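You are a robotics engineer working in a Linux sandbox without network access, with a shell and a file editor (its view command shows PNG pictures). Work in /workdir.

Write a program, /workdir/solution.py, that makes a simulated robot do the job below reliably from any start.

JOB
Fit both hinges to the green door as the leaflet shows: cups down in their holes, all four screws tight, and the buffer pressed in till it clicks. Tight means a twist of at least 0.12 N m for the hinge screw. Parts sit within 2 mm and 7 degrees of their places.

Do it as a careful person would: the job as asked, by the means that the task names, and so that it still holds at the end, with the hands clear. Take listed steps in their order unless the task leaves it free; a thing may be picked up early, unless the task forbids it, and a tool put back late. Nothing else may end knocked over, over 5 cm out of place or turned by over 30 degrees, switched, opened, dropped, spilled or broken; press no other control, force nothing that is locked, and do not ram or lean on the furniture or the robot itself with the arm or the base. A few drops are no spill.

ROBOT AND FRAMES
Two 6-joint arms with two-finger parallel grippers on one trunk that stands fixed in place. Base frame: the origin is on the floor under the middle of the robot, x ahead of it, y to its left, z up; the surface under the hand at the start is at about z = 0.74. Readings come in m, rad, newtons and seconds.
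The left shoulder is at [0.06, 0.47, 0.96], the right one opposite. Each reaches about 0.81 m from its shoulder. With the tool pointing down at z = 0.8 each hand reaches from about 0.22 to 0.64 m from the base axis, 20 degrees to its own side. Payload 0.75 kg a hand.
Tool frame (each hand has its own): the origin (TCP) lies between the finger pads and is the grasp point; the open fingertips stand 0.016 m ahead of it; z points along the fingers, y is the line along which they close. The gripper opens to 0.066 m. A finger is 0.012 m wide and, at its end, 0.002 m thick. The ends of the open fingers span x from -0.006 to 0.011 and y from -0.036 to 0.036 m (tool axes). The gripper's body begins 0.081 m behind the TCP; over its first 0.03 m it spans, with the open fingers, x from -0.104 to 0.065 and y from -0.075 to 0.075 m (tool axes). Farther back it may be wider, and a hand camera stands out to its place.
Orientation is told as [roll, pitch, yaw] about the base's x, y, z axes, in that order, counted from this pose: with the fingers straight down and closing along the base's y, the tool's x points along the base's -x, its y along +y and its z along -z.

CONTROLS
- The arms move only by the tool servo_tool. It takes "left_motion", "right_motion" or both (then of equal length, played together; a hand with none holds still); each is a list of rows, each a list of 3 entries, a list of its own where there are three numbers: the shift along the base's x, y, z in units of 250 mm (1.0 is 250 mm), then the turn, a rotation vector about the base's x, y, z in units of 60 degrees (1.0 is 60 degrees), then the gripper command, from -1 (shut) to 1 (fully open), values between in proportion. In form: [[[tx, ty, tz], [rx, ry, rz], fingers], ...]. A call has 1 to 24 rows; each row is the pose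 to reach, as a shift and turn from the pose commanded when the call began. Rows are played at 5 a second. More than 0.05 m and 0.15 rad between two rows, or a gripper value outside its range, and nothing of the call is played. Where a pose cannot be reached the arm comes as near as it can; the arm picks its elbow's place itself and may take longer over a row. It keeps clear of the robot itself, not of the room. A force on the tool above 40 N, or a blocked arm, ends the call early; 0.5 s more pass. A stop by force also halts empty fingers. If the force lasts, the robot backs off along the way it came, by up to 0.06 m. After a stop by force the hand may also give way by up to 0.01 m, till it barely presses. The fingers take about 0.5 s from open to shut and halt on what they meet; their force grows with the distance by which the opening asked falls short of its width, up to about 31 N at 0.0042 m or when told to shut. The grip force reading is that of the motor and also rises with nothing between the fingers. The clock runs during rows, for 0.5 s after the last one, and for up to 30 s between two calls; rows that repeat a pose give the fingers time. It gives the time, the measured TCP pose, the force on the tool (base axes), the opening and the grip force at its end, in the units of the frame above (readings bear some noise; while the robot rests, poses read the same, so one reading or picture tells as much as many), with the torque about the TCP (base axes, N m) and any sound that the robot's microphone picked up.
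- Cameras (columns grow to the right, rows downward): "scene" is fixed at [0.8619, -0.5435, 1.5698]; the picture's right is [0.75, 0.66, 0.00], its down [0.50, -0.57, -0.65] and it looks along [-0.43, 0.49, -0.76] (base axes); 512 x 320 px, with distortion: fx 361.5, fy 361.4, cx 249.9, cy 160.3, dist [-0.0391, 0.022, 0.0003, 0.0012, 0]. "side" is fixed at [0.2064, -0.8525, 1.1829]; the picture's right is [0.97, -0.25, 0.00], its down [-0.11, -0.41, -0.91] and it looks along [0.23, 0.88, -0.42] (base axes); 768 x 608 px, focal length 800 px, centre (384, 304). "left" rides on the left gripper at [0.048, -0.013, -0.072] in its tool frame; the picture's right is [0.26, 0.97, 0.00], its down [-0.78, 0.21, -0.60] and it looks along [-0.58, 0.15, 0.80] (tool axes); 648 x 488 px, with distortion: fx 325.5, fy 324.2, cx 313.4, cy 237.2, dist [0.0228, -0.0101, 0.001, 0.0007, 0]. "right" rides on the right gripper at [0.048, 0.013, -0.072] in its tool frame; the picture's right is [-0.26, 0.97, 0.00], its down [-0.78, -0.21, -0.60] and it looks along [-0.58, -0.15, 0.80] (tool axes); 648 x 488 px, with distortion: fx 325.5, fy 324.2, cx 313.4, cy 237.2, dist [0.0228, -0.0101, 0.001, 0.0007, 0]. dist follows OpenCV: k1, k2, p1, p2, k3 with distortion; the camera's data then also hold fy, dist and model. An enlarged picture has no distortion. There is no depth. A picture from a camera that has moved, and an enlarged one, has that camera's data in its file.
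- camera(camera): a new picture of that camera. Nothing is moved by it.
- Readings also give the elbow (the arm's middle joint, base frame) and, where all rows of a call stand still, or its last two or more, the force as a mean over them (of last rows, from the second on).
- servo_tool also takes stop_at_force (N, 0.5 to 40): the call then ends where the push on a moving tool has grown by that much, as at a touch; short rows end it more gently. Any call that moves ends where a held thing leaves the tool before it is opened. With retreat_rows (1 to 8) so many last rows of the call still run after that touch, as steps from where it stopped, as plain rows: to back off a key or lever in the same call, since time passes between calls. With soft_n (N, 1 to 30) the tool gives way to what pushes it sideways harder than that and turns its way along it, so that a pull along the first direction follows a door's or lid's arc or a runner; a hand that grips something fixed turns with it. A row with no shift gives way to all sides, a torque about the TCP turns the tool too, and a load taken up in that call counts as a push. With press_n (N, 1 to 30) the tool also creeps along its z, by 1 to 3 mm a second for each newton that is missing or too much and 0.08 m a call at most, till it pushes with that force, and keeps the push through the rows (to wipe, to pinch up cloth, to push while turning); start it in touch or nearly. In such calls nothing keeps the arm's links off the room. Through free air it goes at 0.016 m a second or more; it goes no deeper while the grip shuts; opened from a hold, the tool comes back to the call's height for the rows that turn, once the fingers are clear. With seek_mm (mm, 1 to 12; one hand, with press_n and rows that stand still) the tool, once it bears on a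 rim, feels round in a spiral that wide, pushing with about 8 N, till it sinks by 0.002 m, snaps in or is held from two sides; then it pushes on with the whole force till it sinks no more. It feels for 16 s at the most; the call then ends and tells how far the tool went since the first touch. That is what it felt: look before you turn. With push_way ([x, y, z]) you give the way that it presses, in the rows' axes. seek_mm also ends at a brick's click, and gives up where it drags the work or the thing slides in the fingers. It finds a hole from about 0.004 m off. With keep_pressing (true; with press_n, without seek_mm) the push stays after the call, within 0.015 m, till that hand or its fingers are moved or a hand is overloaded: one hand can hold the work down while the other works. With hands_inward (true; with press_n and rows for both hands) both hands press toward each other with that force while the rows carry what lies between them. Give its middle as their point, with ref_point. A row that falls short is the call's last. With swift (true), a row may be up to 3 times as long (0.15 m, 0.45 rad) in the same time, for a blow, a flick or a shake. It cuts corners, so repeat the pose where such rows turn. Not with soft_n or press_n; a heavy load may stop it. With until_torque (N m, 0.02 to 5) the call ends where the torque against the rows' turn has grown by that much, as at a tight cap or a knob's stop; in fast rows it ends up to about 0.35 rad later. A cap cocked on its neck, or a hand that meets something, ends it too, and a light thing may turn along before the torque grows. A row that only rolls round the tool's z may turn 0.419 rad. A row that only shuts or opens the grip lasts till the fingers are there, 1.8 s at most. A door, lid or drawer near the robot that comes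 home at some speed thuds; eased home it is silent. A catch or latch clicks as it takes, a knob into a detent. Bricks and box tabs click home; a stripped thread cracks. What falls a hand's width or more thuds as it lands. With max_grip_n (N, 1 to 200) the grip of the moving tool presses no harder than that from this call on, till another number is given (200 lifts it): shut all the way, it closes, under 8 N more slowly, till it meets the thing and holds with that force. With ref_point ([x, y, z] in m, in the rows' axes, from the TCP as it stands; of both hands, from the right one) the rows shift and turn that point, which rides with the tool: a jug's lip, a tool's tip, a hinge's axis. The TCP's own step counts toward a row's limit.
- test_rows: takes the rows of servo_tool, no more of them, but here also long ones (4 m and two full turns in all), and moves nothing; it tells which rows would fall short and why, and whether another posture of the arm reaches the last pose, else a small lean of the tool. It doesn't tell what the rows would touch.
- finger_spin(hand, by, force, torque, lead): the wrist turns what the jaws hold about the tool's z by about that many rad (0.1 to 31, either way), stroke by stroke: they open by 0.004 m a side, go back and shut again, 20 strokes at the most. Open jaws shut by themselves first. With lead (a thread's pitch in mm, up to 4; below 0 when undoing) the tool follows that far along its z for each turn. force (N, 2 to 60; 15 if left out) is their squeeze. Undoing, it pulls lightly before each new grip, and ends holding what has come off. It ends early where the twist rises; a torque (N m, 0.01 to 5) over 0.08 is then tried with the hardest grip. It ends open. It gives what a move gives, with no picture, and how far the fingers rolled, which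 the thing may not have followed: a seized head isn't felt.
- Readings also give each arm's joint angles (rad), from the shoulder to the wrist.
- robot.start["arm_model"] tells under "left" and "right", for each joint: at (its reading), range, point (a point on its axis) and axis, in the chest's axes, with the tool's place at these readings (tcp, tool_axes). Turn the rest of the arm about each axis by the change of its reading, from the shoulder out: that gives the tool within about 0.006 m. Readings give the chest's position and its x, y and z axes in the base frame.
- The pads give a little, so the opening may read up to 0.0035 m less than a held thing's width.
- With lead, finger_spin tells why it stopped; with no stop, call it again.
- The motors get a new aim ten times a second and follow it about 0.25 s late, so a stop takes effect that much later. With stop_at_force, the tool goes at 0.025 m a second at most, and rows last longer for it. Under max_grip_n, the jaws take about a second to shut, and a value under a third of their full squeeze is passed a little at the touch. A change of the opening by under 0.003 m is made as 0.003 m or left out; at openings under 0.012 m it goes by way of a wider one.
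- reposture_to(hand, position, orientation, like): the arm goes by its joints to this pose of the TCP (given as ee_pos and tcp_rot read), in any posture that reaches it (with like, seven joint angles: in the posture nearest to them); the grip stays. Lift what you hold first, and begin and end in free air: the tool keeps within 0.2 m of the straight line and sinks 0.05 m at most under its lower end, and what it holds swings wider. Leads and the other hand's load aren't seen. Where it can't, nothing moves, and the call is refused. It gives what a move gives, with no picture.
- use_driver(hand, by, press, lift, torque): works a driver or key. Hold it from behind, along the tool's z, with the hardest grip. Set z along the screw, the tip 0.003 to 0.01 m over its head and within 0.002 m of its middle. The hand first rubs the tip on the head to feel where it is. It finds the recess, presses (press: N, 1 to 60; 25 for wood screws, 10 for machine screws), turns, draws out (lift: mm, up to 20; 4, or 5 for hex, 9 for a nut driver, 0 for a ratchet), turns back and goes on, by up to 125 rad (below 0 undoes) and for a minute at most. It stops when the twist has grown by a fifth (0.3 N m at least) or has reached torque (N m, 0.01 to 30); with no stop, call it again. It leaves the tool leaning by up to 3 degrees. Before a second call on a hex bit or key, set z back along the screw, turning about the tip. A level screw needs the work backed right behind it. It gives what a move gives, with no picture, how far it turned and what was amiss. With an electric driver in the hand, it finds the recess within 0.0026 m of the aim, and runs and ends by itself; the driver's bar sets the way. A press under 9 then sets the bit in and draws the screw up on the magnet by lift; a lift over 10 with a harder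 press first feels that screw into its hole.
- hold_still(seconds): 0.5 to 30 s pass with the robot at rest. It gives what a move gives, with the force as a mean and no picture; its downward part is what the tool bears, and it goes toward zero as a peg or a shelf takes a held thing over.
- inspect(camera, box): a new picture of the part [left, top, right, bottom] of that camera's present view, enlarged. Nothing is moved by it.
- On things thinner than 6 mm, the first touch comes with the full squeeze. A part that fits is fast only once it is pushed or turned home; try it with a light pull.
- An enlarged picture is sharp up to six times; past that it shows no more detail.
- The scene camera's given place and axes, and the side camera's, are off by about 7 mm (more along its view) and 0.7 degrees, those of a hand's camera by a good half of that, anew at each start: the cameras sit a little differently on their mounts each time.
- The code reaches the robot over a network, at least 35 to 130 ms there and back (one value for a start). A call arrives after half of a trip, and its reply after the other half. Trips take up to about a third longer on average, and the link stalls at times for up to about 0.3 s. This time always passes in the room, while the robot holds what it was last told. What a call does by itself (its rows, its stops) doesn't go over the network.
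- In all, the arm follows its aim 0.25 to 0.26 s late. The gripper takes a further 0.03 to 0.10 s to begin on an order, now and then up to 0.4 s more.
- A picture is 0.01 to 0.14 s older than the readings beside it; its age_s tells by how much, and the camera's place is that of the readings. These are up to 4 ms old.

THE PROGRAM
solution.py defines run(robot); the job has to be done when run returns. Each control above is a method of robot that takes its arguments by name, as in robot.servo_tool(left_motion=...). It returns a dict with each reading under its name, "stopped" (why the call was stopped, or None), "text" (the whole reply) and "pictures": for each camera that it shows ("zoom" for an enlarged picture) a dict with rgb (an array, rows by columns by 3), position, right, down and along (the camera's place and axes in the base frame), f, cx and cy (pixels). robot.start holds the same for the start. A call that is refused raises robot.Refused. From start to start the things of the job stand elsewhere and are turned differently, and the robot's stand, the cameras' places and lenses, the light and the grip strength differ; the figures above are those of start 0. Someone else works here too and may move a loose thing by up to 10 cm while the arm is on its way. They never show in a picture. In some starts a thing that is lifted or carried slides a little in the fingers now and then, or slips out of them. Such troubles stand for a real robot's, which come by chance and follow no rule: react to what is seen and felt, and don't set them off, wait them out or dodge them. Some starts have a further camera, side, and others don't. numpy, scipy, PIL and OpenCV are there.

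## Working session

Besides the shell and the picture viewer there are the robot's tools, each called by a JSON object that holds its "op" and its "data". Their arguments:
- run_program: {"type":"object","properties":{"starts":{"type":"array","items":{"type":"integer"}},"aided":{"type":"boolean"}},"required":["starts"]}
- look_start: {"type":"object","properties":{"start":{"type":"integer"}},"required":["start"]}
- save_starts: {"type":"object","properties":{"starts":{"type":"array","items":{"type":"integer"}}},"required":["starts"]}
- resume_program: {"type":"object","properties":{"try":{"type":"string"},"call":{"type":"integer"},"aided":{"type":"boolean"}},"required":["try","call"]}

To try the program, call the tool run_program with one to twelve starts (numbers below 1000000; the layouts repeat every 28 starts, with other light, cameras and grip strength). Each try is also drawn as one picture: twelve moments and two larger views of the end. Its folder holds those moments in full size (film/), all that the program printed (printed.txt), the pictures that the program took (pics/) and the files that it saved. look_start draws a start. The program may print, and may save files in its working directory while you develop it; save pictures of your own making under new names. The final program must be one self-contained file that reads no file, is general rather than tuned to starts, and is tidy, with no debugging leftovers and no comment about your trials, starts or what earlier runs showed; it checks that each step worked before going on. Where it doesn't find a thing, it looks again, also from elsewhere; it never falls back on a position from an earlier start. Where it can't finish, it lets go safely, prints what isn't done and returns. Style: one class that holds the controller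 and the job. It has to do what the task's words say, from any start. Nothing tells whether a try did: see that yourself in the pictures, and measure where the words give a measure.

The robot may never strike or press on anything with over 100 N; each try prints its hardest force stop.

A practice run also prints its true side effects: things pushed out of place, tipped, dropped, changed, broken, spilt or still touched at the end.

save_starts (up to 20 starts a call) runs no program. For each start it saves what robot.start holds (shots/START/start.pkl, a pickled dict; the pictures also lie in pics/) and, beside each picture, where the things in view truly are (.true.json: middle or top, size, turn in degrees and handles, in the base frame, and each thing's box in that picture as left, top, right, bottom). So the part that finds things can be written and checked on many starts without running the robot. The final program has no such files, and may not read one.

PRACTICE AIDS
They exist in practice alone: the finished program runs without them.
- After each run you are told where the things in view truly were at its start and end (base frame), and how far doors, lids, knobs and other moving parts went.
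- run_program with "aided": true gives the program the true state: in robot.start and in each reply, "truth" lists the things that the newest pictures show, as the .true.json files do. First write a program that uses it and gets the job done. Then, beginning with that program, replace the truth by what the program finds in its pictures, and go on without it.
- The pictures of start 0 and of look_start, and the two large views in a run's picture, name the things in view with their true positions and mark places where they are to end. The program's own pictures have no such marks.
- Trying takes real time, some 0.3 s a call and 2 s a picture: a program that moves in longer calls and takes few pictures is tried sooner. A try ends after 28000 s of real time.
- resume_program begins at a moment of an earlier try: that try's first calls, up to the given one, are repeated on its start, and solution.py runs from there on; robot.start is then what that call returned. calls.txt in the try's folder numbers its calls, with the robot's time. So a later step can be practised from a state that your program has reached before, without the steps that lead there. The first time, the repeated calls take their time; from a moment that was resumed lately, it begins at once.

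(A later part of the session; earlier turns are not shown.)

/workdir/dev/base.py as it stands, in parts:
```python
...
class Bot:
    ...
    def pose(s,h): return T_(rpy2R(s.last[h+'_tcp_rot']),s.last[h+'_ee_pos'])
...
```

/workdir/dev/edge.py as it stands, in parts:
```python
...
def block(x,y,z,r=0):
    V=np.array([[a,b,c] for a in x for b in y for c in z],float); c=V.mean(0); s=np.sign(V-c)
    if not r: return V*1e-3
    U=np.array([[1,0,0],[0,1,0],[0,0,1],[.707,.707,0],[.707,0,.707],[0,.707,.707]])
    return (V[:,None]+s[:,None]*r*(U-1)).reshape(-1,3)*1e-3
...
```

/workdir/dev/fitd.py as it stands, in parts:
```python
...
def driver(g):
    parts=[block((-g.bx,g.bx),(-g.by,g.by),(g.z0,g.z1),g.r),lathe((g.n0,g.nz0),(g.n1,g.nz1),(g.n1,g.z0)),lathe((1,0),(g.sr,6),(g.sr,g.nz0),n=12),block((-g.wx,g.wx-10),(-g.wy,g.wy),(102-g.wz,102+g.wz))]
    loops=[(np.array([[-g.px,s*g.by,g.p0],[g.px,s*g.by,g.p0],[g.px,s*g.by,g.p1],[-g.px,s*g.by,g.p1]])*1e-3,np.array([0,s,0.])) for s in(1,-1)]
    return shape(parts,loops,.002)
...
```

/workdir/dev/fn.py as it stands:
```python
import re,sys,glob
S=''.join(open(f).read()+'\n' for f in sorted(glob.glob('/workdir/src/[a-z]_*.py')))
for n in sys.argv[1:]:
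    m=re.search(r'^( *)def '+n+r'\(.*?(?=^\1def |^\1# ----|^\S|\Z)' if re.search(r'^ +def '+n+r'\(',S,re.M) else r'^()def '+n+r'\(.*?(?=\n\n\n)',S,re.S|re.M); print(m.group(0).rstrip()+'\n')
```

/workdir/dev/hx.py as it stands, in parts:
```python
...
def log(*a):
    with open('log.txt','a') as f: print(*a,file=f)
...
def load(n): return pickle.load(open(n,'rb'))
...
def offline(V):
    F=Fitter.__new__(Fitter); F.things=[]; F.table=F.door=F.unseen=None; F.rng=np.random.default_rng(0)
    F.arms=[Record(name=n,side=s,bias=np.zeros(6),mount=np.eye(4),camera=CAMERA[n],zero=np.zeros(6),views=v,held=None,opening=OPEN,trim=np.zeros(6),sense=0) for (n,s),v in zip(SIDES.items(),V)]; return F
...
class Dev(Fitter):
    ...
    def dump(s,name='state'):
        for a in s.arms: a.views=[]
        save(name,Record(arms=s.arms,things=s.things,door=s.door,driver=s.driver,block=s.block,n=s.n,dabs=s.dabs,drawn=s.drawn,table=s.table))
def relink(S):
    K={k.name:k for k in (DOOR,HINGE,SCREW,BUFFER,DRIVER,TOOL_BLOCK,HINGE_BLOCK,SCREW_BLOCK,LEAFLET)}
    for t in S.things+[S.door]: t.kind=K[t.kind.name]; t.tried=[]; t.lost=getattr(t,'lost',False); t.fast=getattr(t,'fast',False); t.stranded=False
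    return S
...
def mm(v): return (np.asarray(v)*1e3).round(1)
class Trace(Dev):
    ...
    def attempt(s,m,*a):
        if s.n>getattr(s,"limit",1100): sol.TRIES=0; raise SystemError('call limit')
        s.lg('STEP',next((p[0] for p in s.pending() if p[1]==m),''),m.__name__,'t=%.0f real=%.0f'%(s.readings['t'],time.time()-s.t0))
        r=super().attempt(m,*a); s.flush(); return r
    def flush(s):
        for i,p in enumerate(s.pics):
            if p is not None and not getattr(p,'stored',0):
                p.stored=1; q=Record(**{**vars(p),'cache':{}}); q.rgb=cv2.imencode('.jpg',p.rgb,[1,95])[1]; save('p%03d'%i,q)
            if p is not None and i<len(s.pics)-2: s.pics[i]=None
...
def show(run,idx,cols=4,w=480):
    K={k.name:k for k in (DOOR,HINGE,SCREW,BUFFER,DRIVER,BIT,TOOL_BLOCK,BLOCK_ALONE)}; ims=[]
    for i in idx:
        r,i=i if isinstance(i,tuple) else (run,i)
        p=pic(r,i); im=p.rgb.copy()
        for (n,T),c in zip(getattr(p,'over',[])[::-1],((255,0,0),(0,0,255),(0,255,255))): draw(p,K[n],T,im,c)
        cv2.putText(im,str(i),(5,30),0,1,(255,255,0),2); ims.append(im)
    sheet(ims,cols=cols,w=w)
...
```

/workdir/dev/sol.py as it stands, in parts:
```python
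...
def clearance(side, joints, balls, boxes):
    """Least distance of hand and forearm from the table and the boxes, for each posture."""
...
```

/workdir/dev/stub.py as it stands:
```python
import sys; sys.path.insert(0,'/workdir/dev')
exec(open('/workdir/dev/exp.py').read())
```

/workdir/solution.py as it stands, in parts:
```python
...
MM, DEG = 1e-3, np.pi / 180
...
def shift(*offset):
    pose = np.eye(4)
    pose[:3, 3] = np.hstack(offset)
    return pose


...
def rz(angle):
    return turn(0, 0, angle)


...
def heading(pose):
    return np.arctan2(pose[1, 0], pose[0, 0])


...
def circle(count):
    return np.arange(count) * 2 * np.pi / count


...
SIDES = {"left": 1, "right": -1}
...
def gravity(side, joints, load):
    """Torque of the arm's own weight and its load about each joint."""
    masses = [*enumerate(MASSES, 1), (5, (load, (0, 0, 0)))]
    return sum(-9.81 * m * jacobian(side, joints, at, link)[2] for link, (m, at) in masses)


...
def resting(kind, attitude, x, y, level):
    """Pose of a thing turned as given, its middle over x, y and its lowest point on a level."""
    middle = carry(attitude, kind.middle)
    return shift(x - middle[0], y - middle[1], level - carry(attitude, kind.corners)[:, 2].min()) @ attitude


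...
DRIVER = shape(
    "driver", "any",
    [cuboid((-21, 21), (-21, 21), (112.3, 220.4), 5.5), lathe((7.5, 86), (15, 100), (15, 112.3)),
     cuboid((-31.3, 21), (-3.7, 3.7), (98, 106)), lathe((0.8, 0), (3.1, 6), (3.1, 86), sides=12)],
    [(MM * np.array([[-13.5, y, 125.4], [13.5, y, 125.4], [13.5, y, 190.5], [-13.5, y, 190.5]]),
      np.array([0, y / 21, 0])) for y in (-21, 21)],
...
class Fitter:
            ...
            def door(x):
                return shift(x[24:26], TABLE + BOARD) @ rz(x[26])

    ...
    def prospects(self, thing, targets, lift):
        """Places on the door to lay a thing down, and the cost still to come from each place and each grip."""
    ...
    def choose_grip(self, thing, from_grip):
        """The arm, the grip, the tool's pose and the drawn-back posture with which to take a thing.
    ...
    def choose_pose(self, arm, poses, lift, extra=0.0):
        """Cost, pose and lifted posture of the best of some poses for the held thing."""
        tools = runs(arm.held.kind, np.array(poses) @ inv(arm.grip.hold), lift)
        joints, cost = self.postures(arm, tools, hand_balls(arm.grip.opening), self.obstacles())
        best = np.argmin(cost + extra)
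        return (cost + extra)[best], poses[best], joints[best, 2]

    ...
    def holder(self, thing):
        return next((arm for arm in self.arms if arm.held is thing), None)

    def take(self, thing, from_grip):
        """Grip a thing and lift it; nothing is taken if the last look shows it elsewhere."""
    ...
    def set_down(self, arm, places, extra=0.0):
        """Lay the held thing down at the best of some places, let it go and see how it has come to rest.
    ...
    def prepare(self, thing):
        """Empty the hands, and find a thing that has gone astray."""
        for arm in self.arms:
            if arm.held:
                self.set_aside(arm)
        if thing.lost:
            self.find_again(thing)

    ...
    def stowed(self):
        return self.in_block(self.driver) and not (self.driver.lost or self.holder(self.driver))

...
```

View /workdir/runs/080_start1076/film.png

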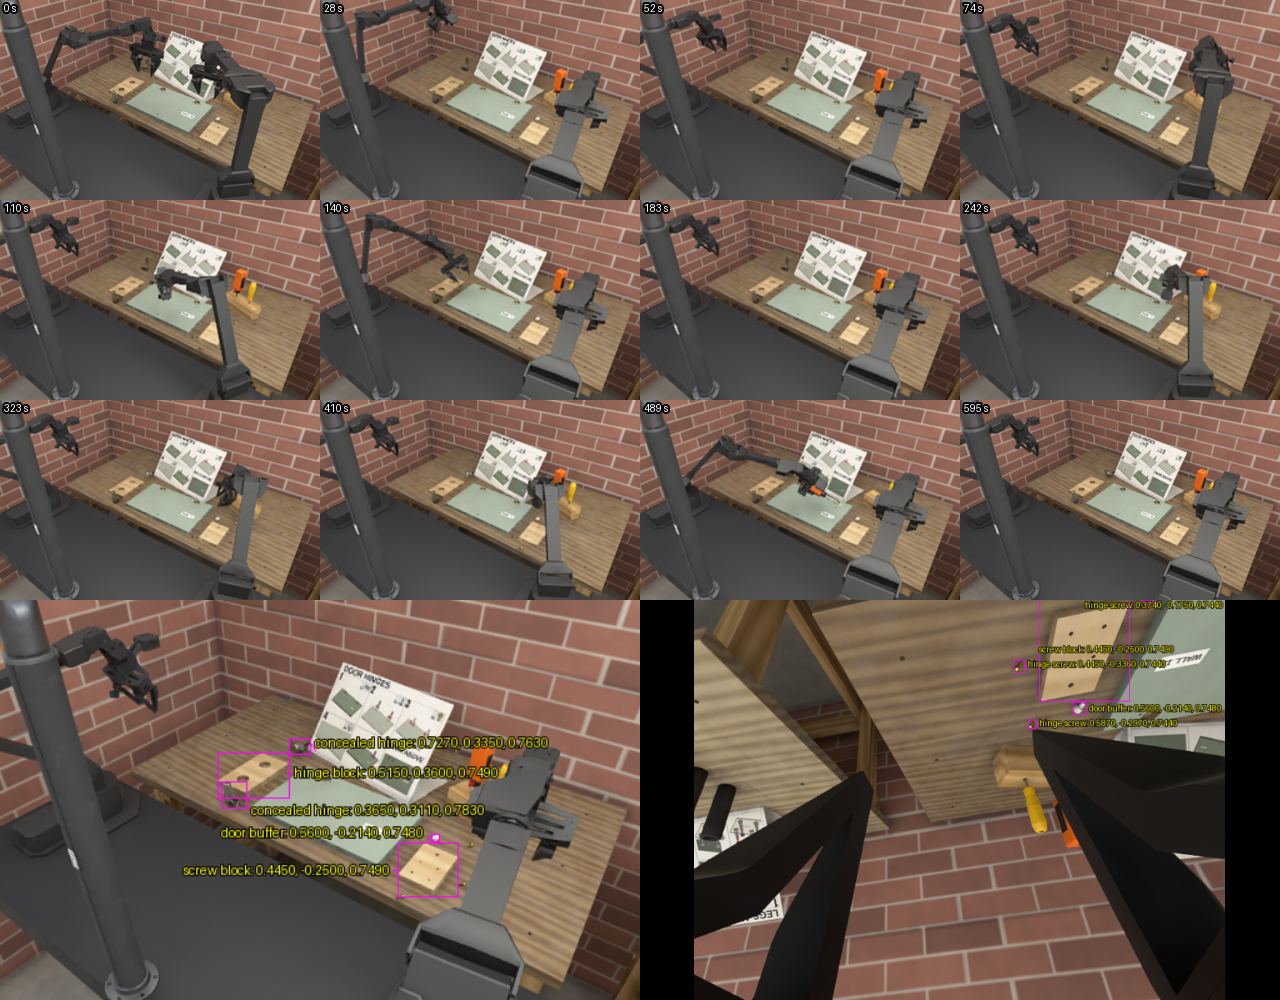

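View /workdir/runs/080_start1075/film.png

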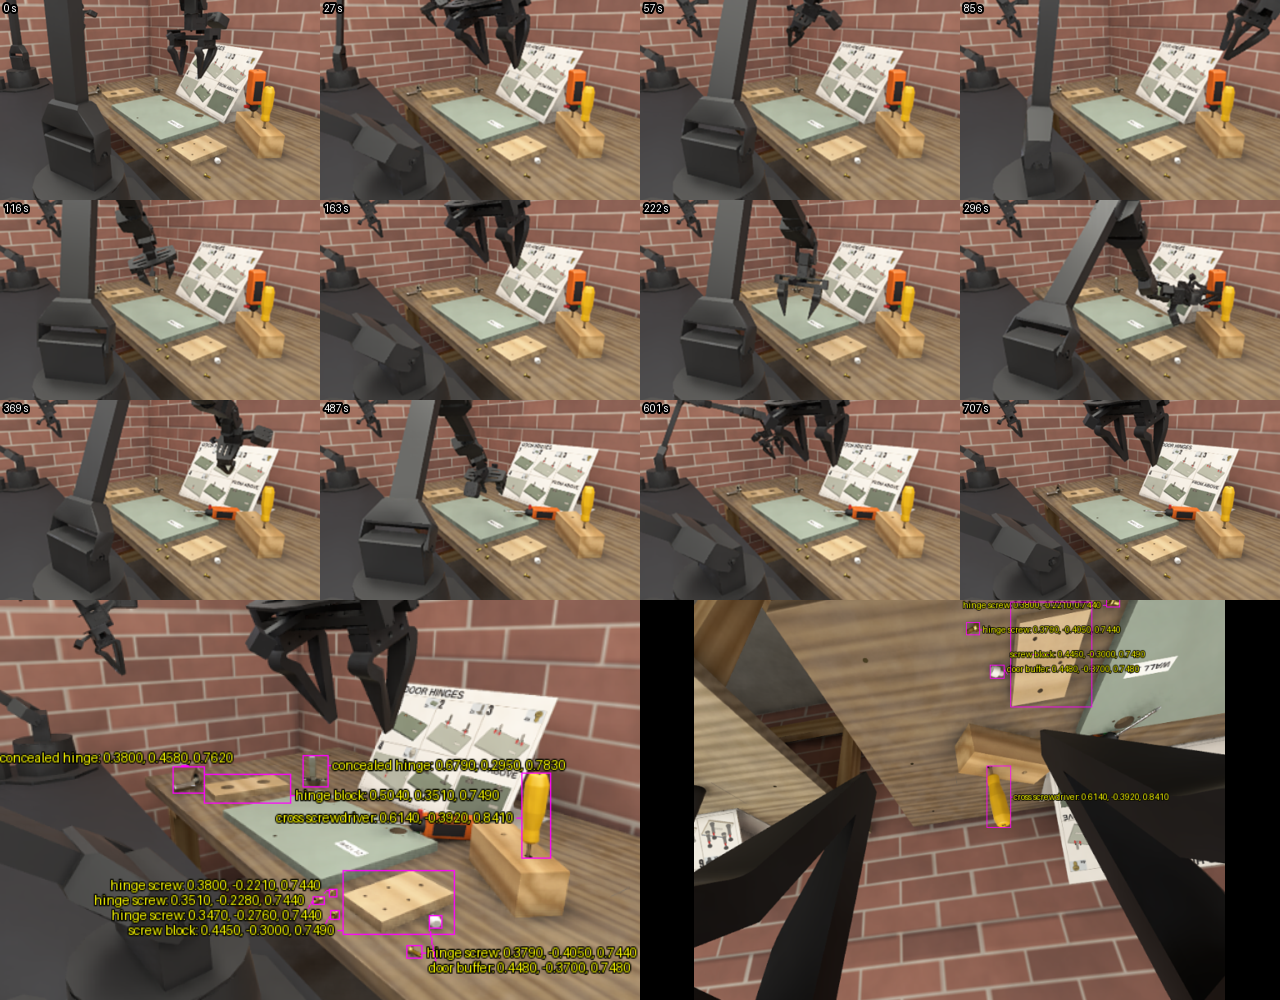

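```bash
cd /workdir/dev; ls ../runs/080_start1075/stop*; python - <<'EOF'
from hx import *
for f in sorted(glob.glob('/workdir/runs/080_start1075/stop*.pkl')):
    s=load(f); print(f,'q0',s.q0,'q1',s.q1,len(s.path)); print(s.path[::max(1,len(s.path)//8)]); print(s.path[-1])
    print(s.text[:900])
    print('clear',mm(clearance(s.side,s.q1[None],s.balls,s.boxes)))
EOF
cd ..; python dev/fn.py travel follow rise balls; sed -n 104,112p runs/080_start1075/calls.txt
```

```text
../runs/080_start1075/stop107.pkl
../runs/080_start1075/stop109.pkl
/workdir/runs/080_start1075/stop107.pkl q0 [ 0.72  0.99  0.75 -1.37 -0.33 -1.83] q1 [ 0.93  0.98  0.96 -1.52  0.21 -1.64] 30
[[ 0.81  0.94  0.83 -1.41 -0.25 -1.78]
 [ 0.89  0.89  0.9  -1.44  0.01 -1.72]
 [ 1.01  0.83  1.   -1.5   0.28 -1.65]
 [ 1.01  0.79  1.07 -1.51  0.4  -1.59]
 [ 0.96  0.73  1.18 -1.49  0.66 -1.48]
 [ 0.91  0.68  1.26 -1.49  0.85 -1.41]
 [ 0.81  0.68  1.26 -1.5   1.   -1.34]
 [ 0.72  0.7   1.24 -1.52  1.11 -1.28]
 [ 0.66  0.75  1.21 -1.55  1.2  -1.23]
 [ 0.59  0.8   1.19 -1.57  1.29 -1.18]]
[ 0.58  0.81  1.18 -1.58  1.31 -1.17]
t: 322.6
left_ee_pos: [0.2434, 0.4549, 1.0636]
left_tcp_rot: [0.021, -0.45, -0.103]
left_wrist_force: [-0.6, -0.3, -0.1]
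left_ft_torque: [-0.01, 0.02, 0.0]
left_width: 0.0659
left_grip_force: 0.0
left_joint angles: [0.108, -0.902, 0.0, 2.304, -0.024, 1.292, 0.01]
left_elbow: [-0.1369, 0.4919, 1.193]
right_ee_pos: [0.5463, 0.0943, 0.8996]
right_tcp_rot: [0.082, 1.196, -2.351]
right_wrist_force: [-1.4, -2.4, -1.7]
right_ft_torque: [0.01, 0.03, 0.03]
right_width: 0.0416
right_grip_force: 32.7
right_joint angles: [0.911, 0.974, 0.0, 0.96, -1.48, 0.194, -1.62]
right_elbow: [0.2331, -0.248, 1.0789]
right joints allow a turn about the tool's z of: [4.712, -1.396]
chest position: [0.0003, -0.0001, 0.9599]
chest axes: [[1.0, 0.0, -0.0001], [0.0, 1.0, 0.0], [0.0001, 0.0, 1.0]]
stops so far: 1
stopped in row 10 (right hand): the arm was blocked; the commanded pose is now the measured one
clear [-1.5]
/workdir/runs/080_start1075/stop109.pkl q0 [ 0.92  0.89  0.8  -0.72  0.31 -2.46] q1 [ 0.83  0.66  1.22 -1.45  1.17 -1.32] 26
[[ 0.95  0.86  0.85 -0.77  0.39 -2.36]
 [ 1.03  0.78  0.99 -0.91  0.62 -2.1 ]
 [ 1.08  0.73  1.07 -1.    0.75 -1.94]
 [ 1.02  0.69  1.17 -1.16  0.91 -1.66]
 [ 0.96  0.65  1.27 -1.31  1.06 -1.4 ]
 [ 0.83  0.67  1.28 -1.43  1.15 -1.28]
 [ 0.73  0.69  1.29 -1.52  1.19 -1.19]
 [ 0.65  0.71  1.3  -1.58  1.2  -1.15]
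 [ 0.59  0.73  1.31 -1.64  1.21 -1.11]]
[ 0.57  0.74  1.31 -1.65  1.21 -1.1 ]
t: 331.5
left_ee_pos: [0.2434, 0.4549, 1.0636]
left_tcp_rot: [0.021, -0.45, -0.103]
left_wrist_force: [0.1, 0.0, 0.6]
left_ft_torque: [0.01, 0.02, 0.02]
left_width: 0.0659
left_grip_force: 0.1
left_joint angles: [0.108, -0.902, 0.0, 2.304, -0.024, 1.292, 0.01]
left_elbow: [-0.1373, 0.491, 1.1929]
right_ee_pos: [0.5905, -0.1666, 1.02]
right_tcp_rot: [-0.169, 1.305, 2.574]
right_wrist_force: [-0.1, -1.3, -0.4]
right_ft_torque: [0.01, -0.03, 0.05]
right_width: 0.0
right_grip_force: 24.4
right_joint angles: [0.819, 0.656, 0.0, 1.22, -1.414, 1.159, -1.302]
right_elbow: [0.2172, -0.302, 1.1619]
right joints allow a turn about the tool's z of: [4.363, -1.745]
chest position: [0.0002, -0.0001, 0.9599]
chest axes: [[1.0, 0.0, 0.0], [0.0, 1.0, 0.0], [0.0, 0.0, 1.0]]
heard: thud
stops so far: 1
stopped in row 19 (right hand): the held thing left the tool; the commanded pose is now the measured one
clear [121.3]
    def travel(self, arm, goal, opening=OPEN):
        """Go to a posture by a free path, with the other arm out of the way; empty fingers end so far open."""
        for other in self.arms:
            if other is not arm and goal is not PARKED:
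                self.park(other)
        if not arm.held and opening < arm.opening:
            self.fingers(arm, opening)
        balls, boxes, arm.trim, arm.sense = self.balls(arm), self.obstacles(), np.zeros(6), 0

        def room(joints):
            return clearance(arm.side, joints, balls, boxes)

        for _ in range(4):
            for slack in (0, 0.2, 0.5):
                roomy = passable(np.array([self.joints(arm), goal]), room, slack)
                corners = route(self.joints(arm), goal, roomy, self.rng)
                if corners:
                    break
            else:
                raise RuntimeError(f"the {arm.name} arm finds no free way")
            if arm.held:
                corners = safer(corners, roomy, lambda joints: self.risk(arm, joints), self.rng)
            self.follow(arm, paced(arm.side, corners, balls, room))
            arrived = abs(self.joints(arm) - goal).max() < 0.15
            if arm.jolted:
                self.take_aim(arm, goal if arrived else self.joints(arm))
            if arrived:
                return self.fingers(arm, arm.opening if arm.held else opening)
        raise RuntimeError(f"the {arm.name} arm does not reach its posture")

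    def follow(self, arm, path):
        arm.parked = False
        return self.play(arm, [self.motor_aim(arm, joints) for joints in [*path, path[-1]]])

    def rise(self, arm, height):
        self.line(arm, shift(0, 0, height) @ self.tool(arm))

    def balls(self, arm):
        if not arm.held:
            return hand_balls(arm.opening)
        load = carry(arm.grip.hold, arm.held.kind.hull)
        return np.vstack([hand_balls(arm.grip.width), np.c_[load, np.zeros(len(load))]])

104 314.5 s servo_tool
105 317.7 s servo_tool
106 317.8 s inspect
107 322.6 s servo_tool
108 324.8 s servo_tool
109 331.5 s servo_tool
110 333.0 s servo_tool
111 337.8 s servo_tool
112 338.6 s reposture_to
```

```bash
cd /workdir; grep -c "" /dev/null; grep -B1 "blocked" runs/07[0-9]*/printed.txt | cut -c1-170 | tail -30; echo; grep -l "driver left" runs/0[67]*/printed.txt runs/0[67]*/log.txt; grep -n "mass\|ELBOW_SET" solution.py; python dev/fn.py motor_aim inverse paced passable risk; cat runs/078_start1075/printed.txt 2>/dev/null || ls -d runs/*1075
```

```text
0

runs/068_start1021/printed.txt
runs/068_start1024/printed.txt
runs/070_start1030/printed.txt
runs/071_start1038/printed.txt
runs/071_start1041/printed.txt
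runs/078_start1069/printed.txt
runs/079_start1076/printed.txt
runs/060_start102/log.txt
runs/060_start157/log.txt
runs/060_start72/log.txt
runs/061_start103/log.txt
runs/061_start135/log.txt
runs/061_start140/log.txt
runs/062_start159/log.txt
runs/064_start200/log.txt
runs/064_start204/log.txt
runs/064_start206/log.txt
runs/064_start215/log.txt
runs/065_start227/log.txt
runs/065_start229/log.txt
runs/065_start231/log.txt
runs/065_start236/log.txt
runs/066_start252/log.txt
runs/066_start254/log.txt
runs/066_start270/log.txt
runs/067_start294/log.txt
runs/067_start301/log.txt
runs/069_start1021/log.txt
runs/069_start1023/log.txt
runs/069_start310/log.txt
runs/069_start316/log.txt
runs/073_start1042/log.txt
runs/073_start1049/log.txt
94:ELBOW_SET = np.arctan2(ELBOW[0], ELBOW[2])
143:    masses = [*enumerate(MASSES, 1), (5, (load, (0, 0, 0)))]
144:    return sum(-9.81 * m * jacobian(side, joints, at, link)[2] for link, (m, at) in masses)
165:    joints = np.array([np.stack([waist, lift - ELBOW_SET, bend + ELBOW_SET,
464:    spins=both_ways(0, 12), round=False, mass=0.08, lift=0.035, back=0.05, wobble=0.07, reach=1.3, least=0.38,
483:    round=True, mass=0, lift=0.025, back=0.035, wobble=0.2, reach=0.6, least=0.45,
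493:    round=True, mass=0, lift=0.025, back=0.035, wobble=0.2, reach=0.6, least=0.45,
505:    leanings=[], places={0: 0, 1: 0.5, 2: 0.5}, spins=both_ways(0, 5, 12, 24), round=False, mass=0.37, lift=0.03,
1002:        return gravity(arm.side, joints, arm.held.kind.mass if arm.held else 0)
1068:        if abs(np.diff(path, axis=0)).max() > 0.5 or path[-1][2] < ELBOW_SET + 0.1 or not self.follow(arm, path[1:]):
1139:                or joints[2] < ELBOW_SET + bend):
    def motor_aim(self, arm, joints):
        """What to ask of the soft joints so that they come to rest at these true angles."""
        return joints - arm.bias - GIVE * self.weight(arm, joints) + arm.trim

def inverse(side, tools):
    """Both wrist postures for a stack of tool poses, and how awkward each one is."""
    x, y, z = np.moveaxis(tools[..., :3, 3] - HAND * tools[..., :3, 2] - SHOULDER * [1, side, 1], -1, 0)
    upper, waist = norm(ELBOW), np.arctan2(y, x)
    bend = np.arccos(np.clip((x * x + y * y + z * z - upper ** 2 - FOREARM ** 2) / (2 * upper * FOREARM), -1, 1))
    lift = np.arctan2(np.hypot(x, y), z) - np.arctan2(FOREARM * np.sin(bend), upper + FOREARM * np.cos(bend))
    c, s, cp, sp = np.cos(waist), np.sin(waist), np.cos(lift + bend), np.sin(lift + bend)
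    forearm = np.stack([c * cp, s * cp, -sp, -s, c, 0 * c, c * sp, s * sp, cp], -1).reshape(x.shape + (3, 3))
    m = forearm @ tools[..., :3, :3]
    joints = np.array([np.stack([waist, lift - ELBOW_SET, bend + ELBOW_SET,
                                 np.arctan2(k * m[..., 1, 2], k * m[..., 0, 2]),
                                 k * np.arccos(np.clip(m[..., 2, 2], -1, 1)),
                                 np.arctan2(k * m[..., 2, 1], -k * m[..., 2, 0])], -1)
                       for k in (1, -1)]) * senses(side)
    room = (np.minimum(joints - LOWEST, HIGHEST - joints) + [0, 0.1, 1, 0, 0, 0]).min(-1)
    strain = (shortfall(bend, 1.0, 0.4) * 2 + shortfall(np.pi - bend, 0.9, 0.5)
              + shortfall(room, 0.4, 0.14) + shortfall(abs(joints[..., 4]), 0.5, 0.22))
    return joints, strain

def paced(side, corners, balls, room):
    """Postures, one a row, along a path: slow where there is little room, and resting at its corners."""
    rows = []
    for a, b in zip(corners, corners[1:]):
        path = np.vstack([a, between(a, b, 0.01)])
        sweeps = norm(np.diff(spread(forward(side, path), balls), axis=0), axis=2).max(1)
        allowed = np.clip(0.6 * minimum_filter1d(room(path[1:]), 15), 0.015, 0.07)
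        times = np.cumsum(np.maximum(sweeps / allowed, abs(np.diff(path, axis=0)).max(1) / 0.09))
        rows += [*path[1 + np.searchsorted(times, np.arange(1, times[-1]))], b, b]
    return rows[:-1]

def passable(ends, room, slack=0.0, margin=0.03):
    """A test of which postures have room enough; less is asked of those near the two ends of a path.

    Within slack (rad) of the start, no room has to be gained and a little may be lost.
    """
    tight = room(ends) - [0.002 + 0.06 * slack ** 2, 0.002]

    def roomy(joints):
        away = np.maximum(abs(joints[:, None] - ends).max(2) - [slack, 0], 0)
        return room(joints) > np.minimum((tight + 0.09 * away).min(1), margin)
    return roomy

    def risk(self, arm, joints):
        """How bad a drop would be from each posture: least from low down, and far from the edges of door and table."""
        kind, middle = arm.held.kind, self.door.pose[0, 3] - 0.02 - self.drawn[0] / 2
        load = spread(forward(arm.side, joints) @ arm.grip.hold, kind.hull)
        height = load[..., 2].min(-1) - TABLE - BOARD - 0.35 * kind.size
        return 2 + ((load[..., 0].mean(-1) - middle) / 0.1) ** 2 + (height / 0.05) ** 2

0 s: find the parts and the tools
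333 s: fit hinge 1
  trouble: the hinge left the fingers
370 s: fit hinge 1
  trouble: no grip brings the hinge to its place
417 s: fit hinge 1
  trouble: no grip brings the hinge to its place
449 s: fit hinge 1
  trouble: the hinge left the fingers
665 s: fit hinge 1
747 s: fit hinge 2
885 s: set screw 3
1030 s: set screw 1
1168 s: set screw 4
1321 s: set screw 2
  trouble: the screw left the fingers
1372 s: set screw 2
  trouble: the hole is not where it was
1463 s: find the door
  trouble: the right arm was stopped: stopped in row 5 (right hand): the force on the tool passed its limit at 62 N (the readings are from after the stop); the commanded pose is now the measured one
1468 s: find the door
1485 s: set screw 2
  trouble: no grip brings the screw to its place
1526 s: set screw 2
  trouble: the screw does not find its hole
1719 s: set screw 2
1778 s: tighten screw 1
1857 s: tighten screw 2
1894 s: tighten screw 3
2001 s: tighten screw 4
2039 s: put the driver back
2128 s: set the buffer
2202 s: press the buffer in
The hinges, their screws and the buffer are fitted.
```

```bash
cd /workdir; cat > dev/exp.py <<'EOF'
from hx import *
Trace.limit=260
def places(F,rolls):
    P=[F.door.pose@resting(DRIVER,rz(a)@DRIVER.rests[0]@rz(r*DEG),x,y,0.008 if r else 0) for x,y in ((-.04,-.06),(-.04,0),(-.02,-.06)) for a in circle(16) for r in rolls]
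    return np.array(P)
def run(robot):
    F=Trace(robot); F.verbose=False
    try:
        F.attempt(F.survey)
        def lay():
            F.prepare(F.driver)
            for _ in range(6):
                if F.holder(F.driver): break
                F.take(F.driver,F.prospects(F.driver,places(F,[0]),DRIVER.lift)[2])
            F.set_down(F.holder(F.driver),places(F,[62,-62]))
        for _ in range(2):
            F.attempt(lay)
            if F.driver.lost: F.attempt(F.find_again,F.driver)
            log('LAID',F.driver.pose[2,:3])
            if abs(F.driver.pose[2,1])>.8: break
        F.driver.misses=0; F.driver.stranded=False
        for i in range(6):
            if F.stowed() or F.readings['t']>560: break
            F.attempt(F.stow_driver)
        log('STOWED',F.stowed(),(heading(F.driver.pose)-heading(F.block.pose))/DEG)
        for a in F.arms: F.attempt(F.park,a)
    except Exception: log(traceback.format_exc()[-1200:])
    log('END',F.n,'calls','real %.0f'%(time.time()-F.t0),F.readings['t']); F.flush(); F.dump()
EOF
cd dev; cat > t67.py <<'EOF'
exec(open('/workdir/dev/exp.py').read())
S=relink(load('/workdir/runs/080_start1075/state.pkl'))
F=offline([[],[]]); F.things,F.door,F.driver,F.block,F.drawn,F.table=S.things,S.door,S.driver,S.block,np.zeros(3),S.table
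for a in F.arms: a.grip=None; a.parked=True
F.joints=lambda a:np.array([1.075,0.457,0.855,0.002,1.854,1.068]) if a.name=='left' else np.array([.428,.019,1.571,.002,1.573,.422])
D=F.driver; D.pose=F.block.pose.copy(); D.misses=0
arm,g,_,_=F.choose_grip(D,F.prospects(D,places(F,[0]),DRIVER.lift)[2]); arm.held=D; arm.grip=Record(**vars(g),hold=inv(g.tool))
for d in (0,.006,.014): print(d,F.choose_pose(arm,shift(0,0,d)@places(F,[62,-62]),.03)[0])
s=load('/workdir/runs/080_start1075/stop107.pkl'); print('blocked torque',gravity(-1 if SIDES['right']<0 else 1,s.q1,.37))
T=[abs(gravity(SIDES[d[0]],d[8],.37)[1]) for f in glob.glob('/workdir/runs/06[4-9]*/state.pkl')+glob.glob('/workdir/runs/073*/state.pkl') for d in load(f).dabs if d[9]=='driver']
print(len(T),np.percentile(T,[50,90,99,100]))
EOF
timeout 60 python t67.py; cp stub.py ../solution.py
```

```text
0 1.2950890186813377
0.006 0.5358859892212589
0.014 0.30942855356937465
blocked torque [ 0.   11.9   5.47  0.27 -0.04  0.01]
790 [10.41 11.54 12.37 12.41]
```

{"op": "run_program", "data": {"starts": [1096,1099], "aided": true}}

```text
start 1096: the program ran to its end; ended at 554 s after 199 calls; force stops 0; side effects: none; picture: runs/081_start1096/film.png
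truly, at the start (base frame, m): concealed hinge middle [0.515, 0.451, 0.783], turned -171.0 degrees; concealed hinge middle [0.767, 0.273, 0.783], turned 64.0 degrees; hinge screw middle [0.576, -0.331, 0.744], turned 92.0 degrees; hinge screw middle [0.404, -0.451, 0.744], turned -171.0 degrees; hinge screw middle [0.359, -0.063, 0.744], turned 97.0 degrees; door buffer middle [0.448, -0.362, 0.748], turned -37.0 degrees; cross screwdriver middle [0.659, -0.391, 0.841], turned -115.0 degrees; screw block middle [0.445, -0.3, 0.749], turned -90.0 degrees; electric cross screwdriver middle [0.693, -0.315, 0.899], turned -115.0 degrees; way bar (green end pushed in: it drives in; red: o middle [0.689, -0.313, 0.848], slid to 0.005 (shut -0.005, open 0.005); tool block middle [0.676, -0.354, 0.775], turned -115.0 degrees; hinge block middle [0.515, 0.31, 0.749], turned -90.0 degrees
truly, at the end (base frame, m): concealed hinge middle [0.515, 0.451, 0.783], turned -171.0 degrees; concealed hinge middle [0.767, 0.273, 0.783], turned 64.0 degrees; hinge screw middle [0.576, -0.331, 0.744], turned 92.0 degrees; hinge screw middle [0.404, -0.451, 0.744], turned -171.0 degrees; hinge screw middle [0.359, -0.063, 0.744], turned 97.0 degrees; door buffer middle [0.448, -0.362, 0.748], turned -37.0 degrees; screw block middle [0.445, -0.3, 0.749], turned -90.0 degrees; hinge block middle [0.515, 0.31, 0.749], turned -90.0 degrees
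truly, parts that move: way bar (green end pushed in: it drives in; red: o slides from -5 (shut) to 5 (open) mm: 5 at the start, 5 to 5 on the way, 5 at the end; electric cross screwdriver shaft turns from 0 (shut) to 360 (open) degrees: -0 at the start, -0.3 to 0.4 on the way, 0.4 at the end

start 1099: the program ran to its end; ended at 455 s after 170 calls; force stops 0; side effects: none; picture: runs/081_start1099/film.png
truly, at the start (base frame, m): concealed hinge middle [0.338, 0.355, 0.783], turned -120.0 degrees; concealed hinge middle [0.636, 0.395, 0.783], turned -134.0 degrees; hinge screw middle [0.52, -0.161, 0.744], turned 73.0 degrees; hinge screw middle [0.295, 0.145, 0.744], turned 86.0 degrees; hinge screw middle [0.35, -0.314, 0.744], turned -131.0 degrees; hinge screw middle [0.476, -0.147, 0.744], turned -160.0 degrees; door buffer middle [0.276, -0.131, 0.748], turned 169.0 degrees; screw block middle [0.357, -0.179, 0.749], turned -85.0 degrees; wall unit door middle [0.455, 0.1, 0.749], turned -90.0 degrees; electric cross screwdriver middle [0.702, -0.187, 0.899], turned -111.0 degrees; cross screwdriver middle [0.674, -0.266, 0.841], turned -111.0 degrees; way bar (green end pushed in: it drives in; red: o middle [0.698, -0.186, 0.848], slid to 0.005 (shut -0.005, open 0.005)
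truly, at the end (base frame, m): concealed hinge middle [0.338, 0.355, 0.783], turned -120.0 degrees; concealed hinge middle [0.636, 0.395, 0.783], turned -134.0 degrees; hinge screw middle [0.52, -0.161, 0.744], turned 73.0 degrees; hinge screw middle [0.295, 0.145, 0.744], turned 86.0 degrees; hinge screw middle [0.35, -0.314, 0.744], turned -131.0 degrees; hinge screw middle [0.476, -0.147, 0.744], turned -160.0 degrees; door buffer middle [0.276, -0.131, 0.748], turned 169.0 degrees; hinge block middle [0.465, 0.41, 0.749], turned -90.0 degrees; screw block middle [0.357, -0.179, 0.749], turned -85.0 degrees
truly, parts that move: way bar (green end pushed in: it drives in; red: o slides from -5 (shut) to 5 (open) mm: 5 at the start, 5 to 5 on the way, 5 at the end; electric cross screwdriver shaft turns from 0 (shut) to 360 (open) degrees: -0 at the start, -19.3 to 0.3 on the way, -19.1 at the end
```

```bash
cd /workdir; cp versions/v6.py solution.py; for s in 1096 1099; do echo == $s; grep -v "^ *[0-9]* *\(examine\|door\|spot\|   shove\|survey\)" runs/081_start$s/log.txt | cut -c1-170; done
```

```text
== 1096
  0 STEP find the parts and the tools g t=0 real=0
 42 SHORT ["right hand out of reach, approached as far as the arm can: row 13 (row 13: the arm can't take that pose from this posture; short by 0.008 m and 0.052 rad)"] [
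 43 take_aim False
 58 driver 0.00 block 0.00 driver d=[-0.5  6.1 -0.7] axis 1.1 yaw 2.4 (tilt 0) block turn -2.5 pic 16
 80 STEP  lay t=265 real=243
 80 grip driver right fine z [ 0.97  0.   -0.26] x [0.3 0.  1. ] q [ 0.6  0.7  1.5  1.4 -0.9  2.2]
 83 refine driver True 0.00 moved 4 axis 0 spin -2 pic 25
 89    shut w 41.5
 97 hold True 0.00 w 41.5 [ 0.3 -0.7 -0.1] [-2.1  0.8  1.5]  pic 26
102 hold True 0.00 w 41.5 [ 0.1 -0.4  0. ] [-2.4  0.8  1.3]  pic 27
109 refine driver False 0.00 moved 0 axis 0 spin -0 pic 28
113 set down
LAID [-0.  1. -0.]
113 STEP put the driver back stow_driver t=335 real=324
113 FAIL no grip brings the driver to its place | 
114 STEP put the driver back stow_driver t=339 real=328
116 FAIL no grip brings the driver to its place | 
117 STEP put the driver back stow_driver t=345 real=337
119 FAIL no grip brings the driver to its place | 
120 STEP put the driver back stow_driver t=349 real=343
122 grip driver right fine z [-0.   -0.97 -0.26] x [-0.  -0.3  1. ] q [ 0.7  0.7  1.3  0.2  1.  -1. ]
125 refine driver False 0.72 moved 0 axis 0 spin -0 pic 33
128 grip driver right fine z [-0.   -0.97 -0.26] x [-0.  -0.3  1. ] q [ 0.7  0.7  1.3  0.2  1.  -1. ]
131 refine driver False 0.67 moved 0 axis 0 spin 0 pic 35
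134 grip driver right fine z [-0.   -0.97 -0.26] x [-0.  -0.3  1. ] q [ 0.7  0.7  1.3  0.2  1.  -1. ]
137 refine driver False 0.67 moved 0 axis 0 spin -0 pic 37
140 grip driver right fine z [-0.   -0.97 -0.26] x [-0.  -0.3  1. ] q [ 0.7  0.7  1.3  0.2  1.  -1. ]
143 refine driver False 0.67 moved 0 axis 0 spin -0 pic 39
146 grip driver right fine z [-0.   -0.97 -0.26] x [-0.  -0.3  1. ] q [ 0.7  0.7  1.3  0.2  1.  -1. ]
149 refine driver False 0.66 moved 0 axis 0 spin 0 pic 41
152 grip driver right fine z [-0.   -0.97 -0.26] x [-0.  -0.3  1. ] q [ 0.7  0.7  1.3  0.2  1.  -1. ]
155 refine driver False 0.66 moved 0 axis 0 spin 0 pic 43
158 grip driver right fine z [-0.   -0.97 -0.26] x [-0.  -0.3  1. ] q [ 0.7  0.7  1.3  0.2  1.  -1. ]
161 refine driver False 0.67 moved 0 axis 0 spin -0 pic 45
165 grip driver right fine z [-0.   -0.97 -0.26] x [-0.  -0.3  1. ] q [ 0.7  0.7  1.3  0.2  1.  -1. ]
168 refine driver False 0.70 moved 0 axis 0 spin 0 pic 47
171 grip driver right fine z [-0.   -0.97 -0.26] x [-0.  -0.3  1. ] q [ 0.7  0.7  1.3  0.2  1.  -1. ]
174 refine driver True 0.62 moved 2 axis 0 spin -0 pic 49
182    shut w 41.5
184 hold True 0.62 w 41.5 [-0.  -0.4  0.1] [0.1 0.6 2.3]  pic 50
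187 hold True 0.62 w 41.5 [-0.6 -0.2  0.4] [0.2 0.9 2.1]  pic 51
197 refine driver True 0.62 moved 4 axis 1 spin 1 pic 53
STOWED True 90.46198290475196
197 STEP  park t=544 real=553
197 STEP  park t=544 real=553
END 199 calls real 560 553.7
== 1099
  0 STEP find the parts and the tools g t=0 real=0
 50 SHORT ["left hand out of reach, approached as far as the arm can: row 11 (row 11: the arm can't take that pose from this posture; short by 0.015 m and 0.07 rad)"] [ 0
 51 take_aim False
 57 driver 0.00 block 0.00 driver d=[-1.4  7.   0.1] axis 1.0 yaw 2.7 (tilt 0) block turn -2.1 pic 16
 73 STEP  lay t=229 real=208
 73 grip driver right fine z [ 0.91  0.   -0.42] x [0.4 0.  0.9] q [ 0.7  0.8  1.2 -1.4  0.8 -1.4]
 77 refine driver True 0.00 moved 1 axis 0 spin -1 pic 24
 82    shut w 42.2
 90 hold True 0.00 w 42.2 [-1.9 -0.1  0.5] [ 0.9 -0.7 -0.4]  pic 25
 93 hold True 0.00 w 42.2 [-2.6  0.3  1. ] [ 0.3 -0.6  0. ]  pic 26
100 refine driver False 0.00 moved 0 axis 0 spin 0 pic 27
103 set down
LAID [ 1.  0. -0.]
103 STEP  lay t=294 real=279
103 FAIL no grip brings the driver to its place | 
104 STEP  find_again t=299 real=283
LAID [ 1. -0. -0.]
106 STEP put the driver back stow_driver t=301 real=288
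106 FAIL no grip brings the driver to its place | 
107 STEP put the driver back stow_driver t=305 real=291
109 FAIL no grip brings the driver to its place | 
110 STEP put the driver back stow_driver t=311 real=298
112 FAIL no grip brings the driver to its place | 
113 STEP put the driver back stow_driver t=316 real=306
115 FAIL no grip brings the driver to its place | 
116 STEP put the driver back stow_driver t=322 real=313
118 FAIL no grip brings the driver to its place | 
119 STEP put the driver back stow_driver t=328 real=322
121 grip driver left fine z [ 0.97  0.   -0.26] x [0.3 0.  1. ] q [ 0.9  0.6  1.4 -0.   0.8  0.1]
126 refine driver True 0.93 moved 1 axis 0 spin 0 pic 35
130    shut w 41.4
132 hold True 0.93 w 41.4 [0.1 0.1 0.3] [0.5 0.1 0.8]  pic 36
134 hold True 0.93 w 41.4 [0.  0.5 0.2] [-0.2  0.2  1.2]  pic 37
141 refine driver True 0.93 moved 1 axis 0 spin 0 pic 38
141 set down
141 grip driver right fine z [ 0.97  0.   -0.26] x [0.3 0.  1. ] q [ 1.1  0.7  1.2 -0.3  1.1  1.2]
144 refine driver True 0.93 moved 1 axis 0 spin -0 pic 39
149    shut w 41.4
151 hold True 0.93 w 41.4 [-0.  -0.5 -0.4] [-0.6  0.3  0.7]  pic 40
153 SHORT ["right hand out of reach, approached as far as the arm can: row 8 (row 8: the arm can't take that pose from this posture; short by 0.015 m and 0.087 rad)"] [1.
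154 take_aim False
157 hold True 0.93 w 41.4 [-0.1 -0.3 -0.2] [-1.3  0.2  1.2]  pic 41
167 refine driver True 0.93 moved 2 axis 1 spin -1 pic 43
STOWED True 14.287481502626406
167 STEP  park t=441 real=460
167 STEP  park t=441 real=460
END 170 calls real 471 455.4
```

View /workdir/runs/081_start1096/film.png

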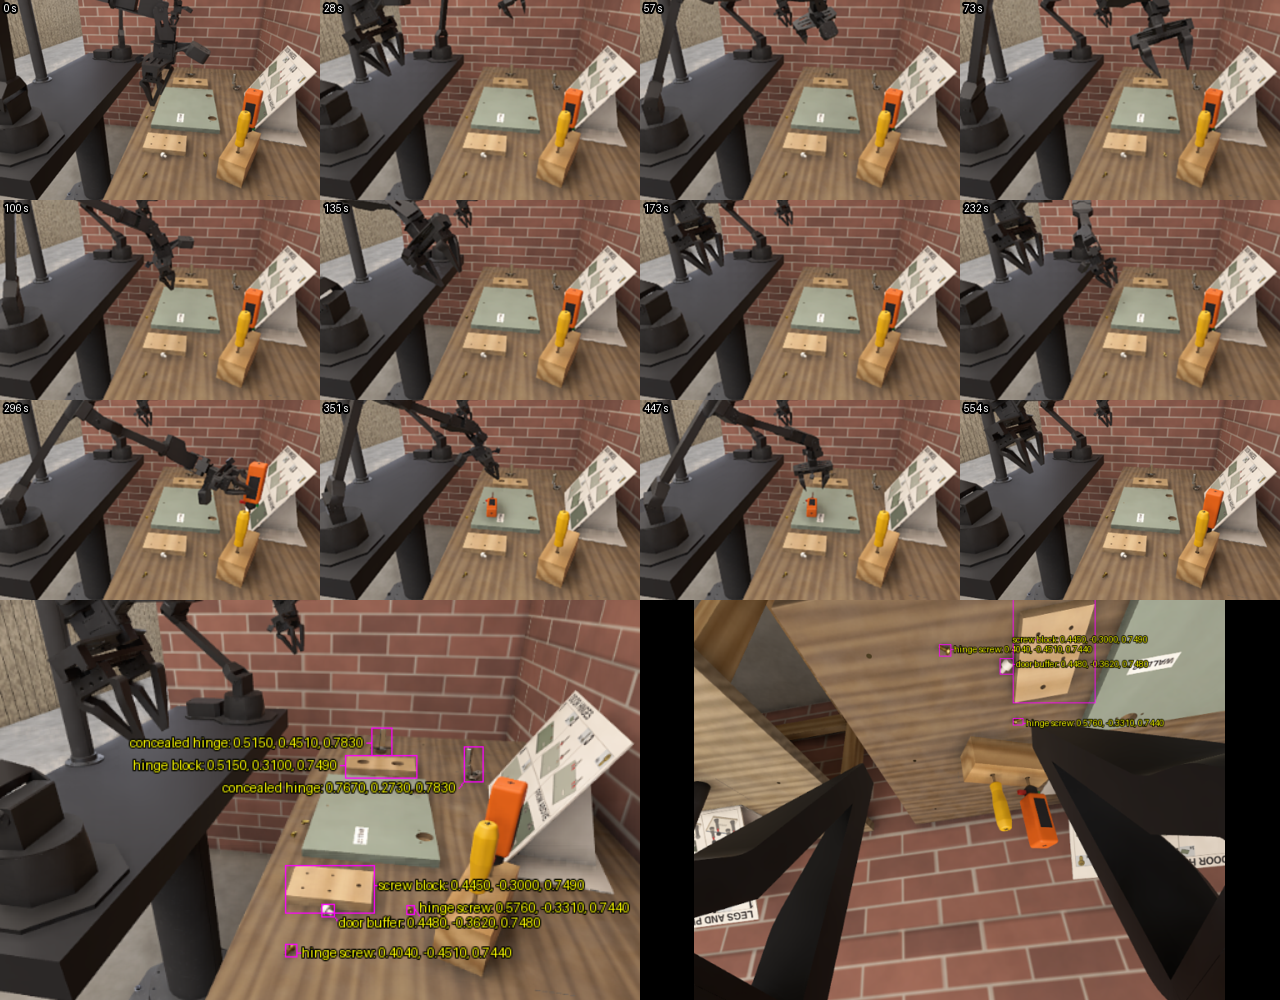

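```bash
cd /workdir; python dev/fn.py look_at refine; cd dev; python - <<'EOF'
from hx import *
show('081_start1096',[33,35,47,49],cols=4,w=400)
EOF
```

```text
    def look_at(self, arm, thing):
        """See where a thing is that should be before the open hand; returns whether it was there."""
        middle = carry(thing.pose, thing.kind.middle)
        picture = self.picture(arm, middle, 1.3 * thing.kind.size + 0.02)
        if self.refine(picture, thing):
            return True
        thing.seat = None
        self.rise(arm, 0.03)
        self.find_again(thing)
        return False

    def refine(self, picture, thing):
        """Correct a thing's pose from a picture; returns whether it is about where it was thought to be."""
        kind, pivot = thing.kind, shift(carry(thing.pose, thing.kind.middle))
        score, pose = self.best_fit(picture, thing, [thing.pose])
        if score < kind.least + 0.15:
            poses = [pivot @ rz(angle * DEG) @ inv(pivot) @ thing.pose for angle in both_ways(0, 8, 16)[1:]]
            score, pose = max((score, pose), self.best_fit(picture, thing, sweep(picture, kind, poses, 0.01, 3)),
                              key=lambda fit: fit[0])
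        if score > kind.least:
            thing.pose = pose
        return score > kind.least
```

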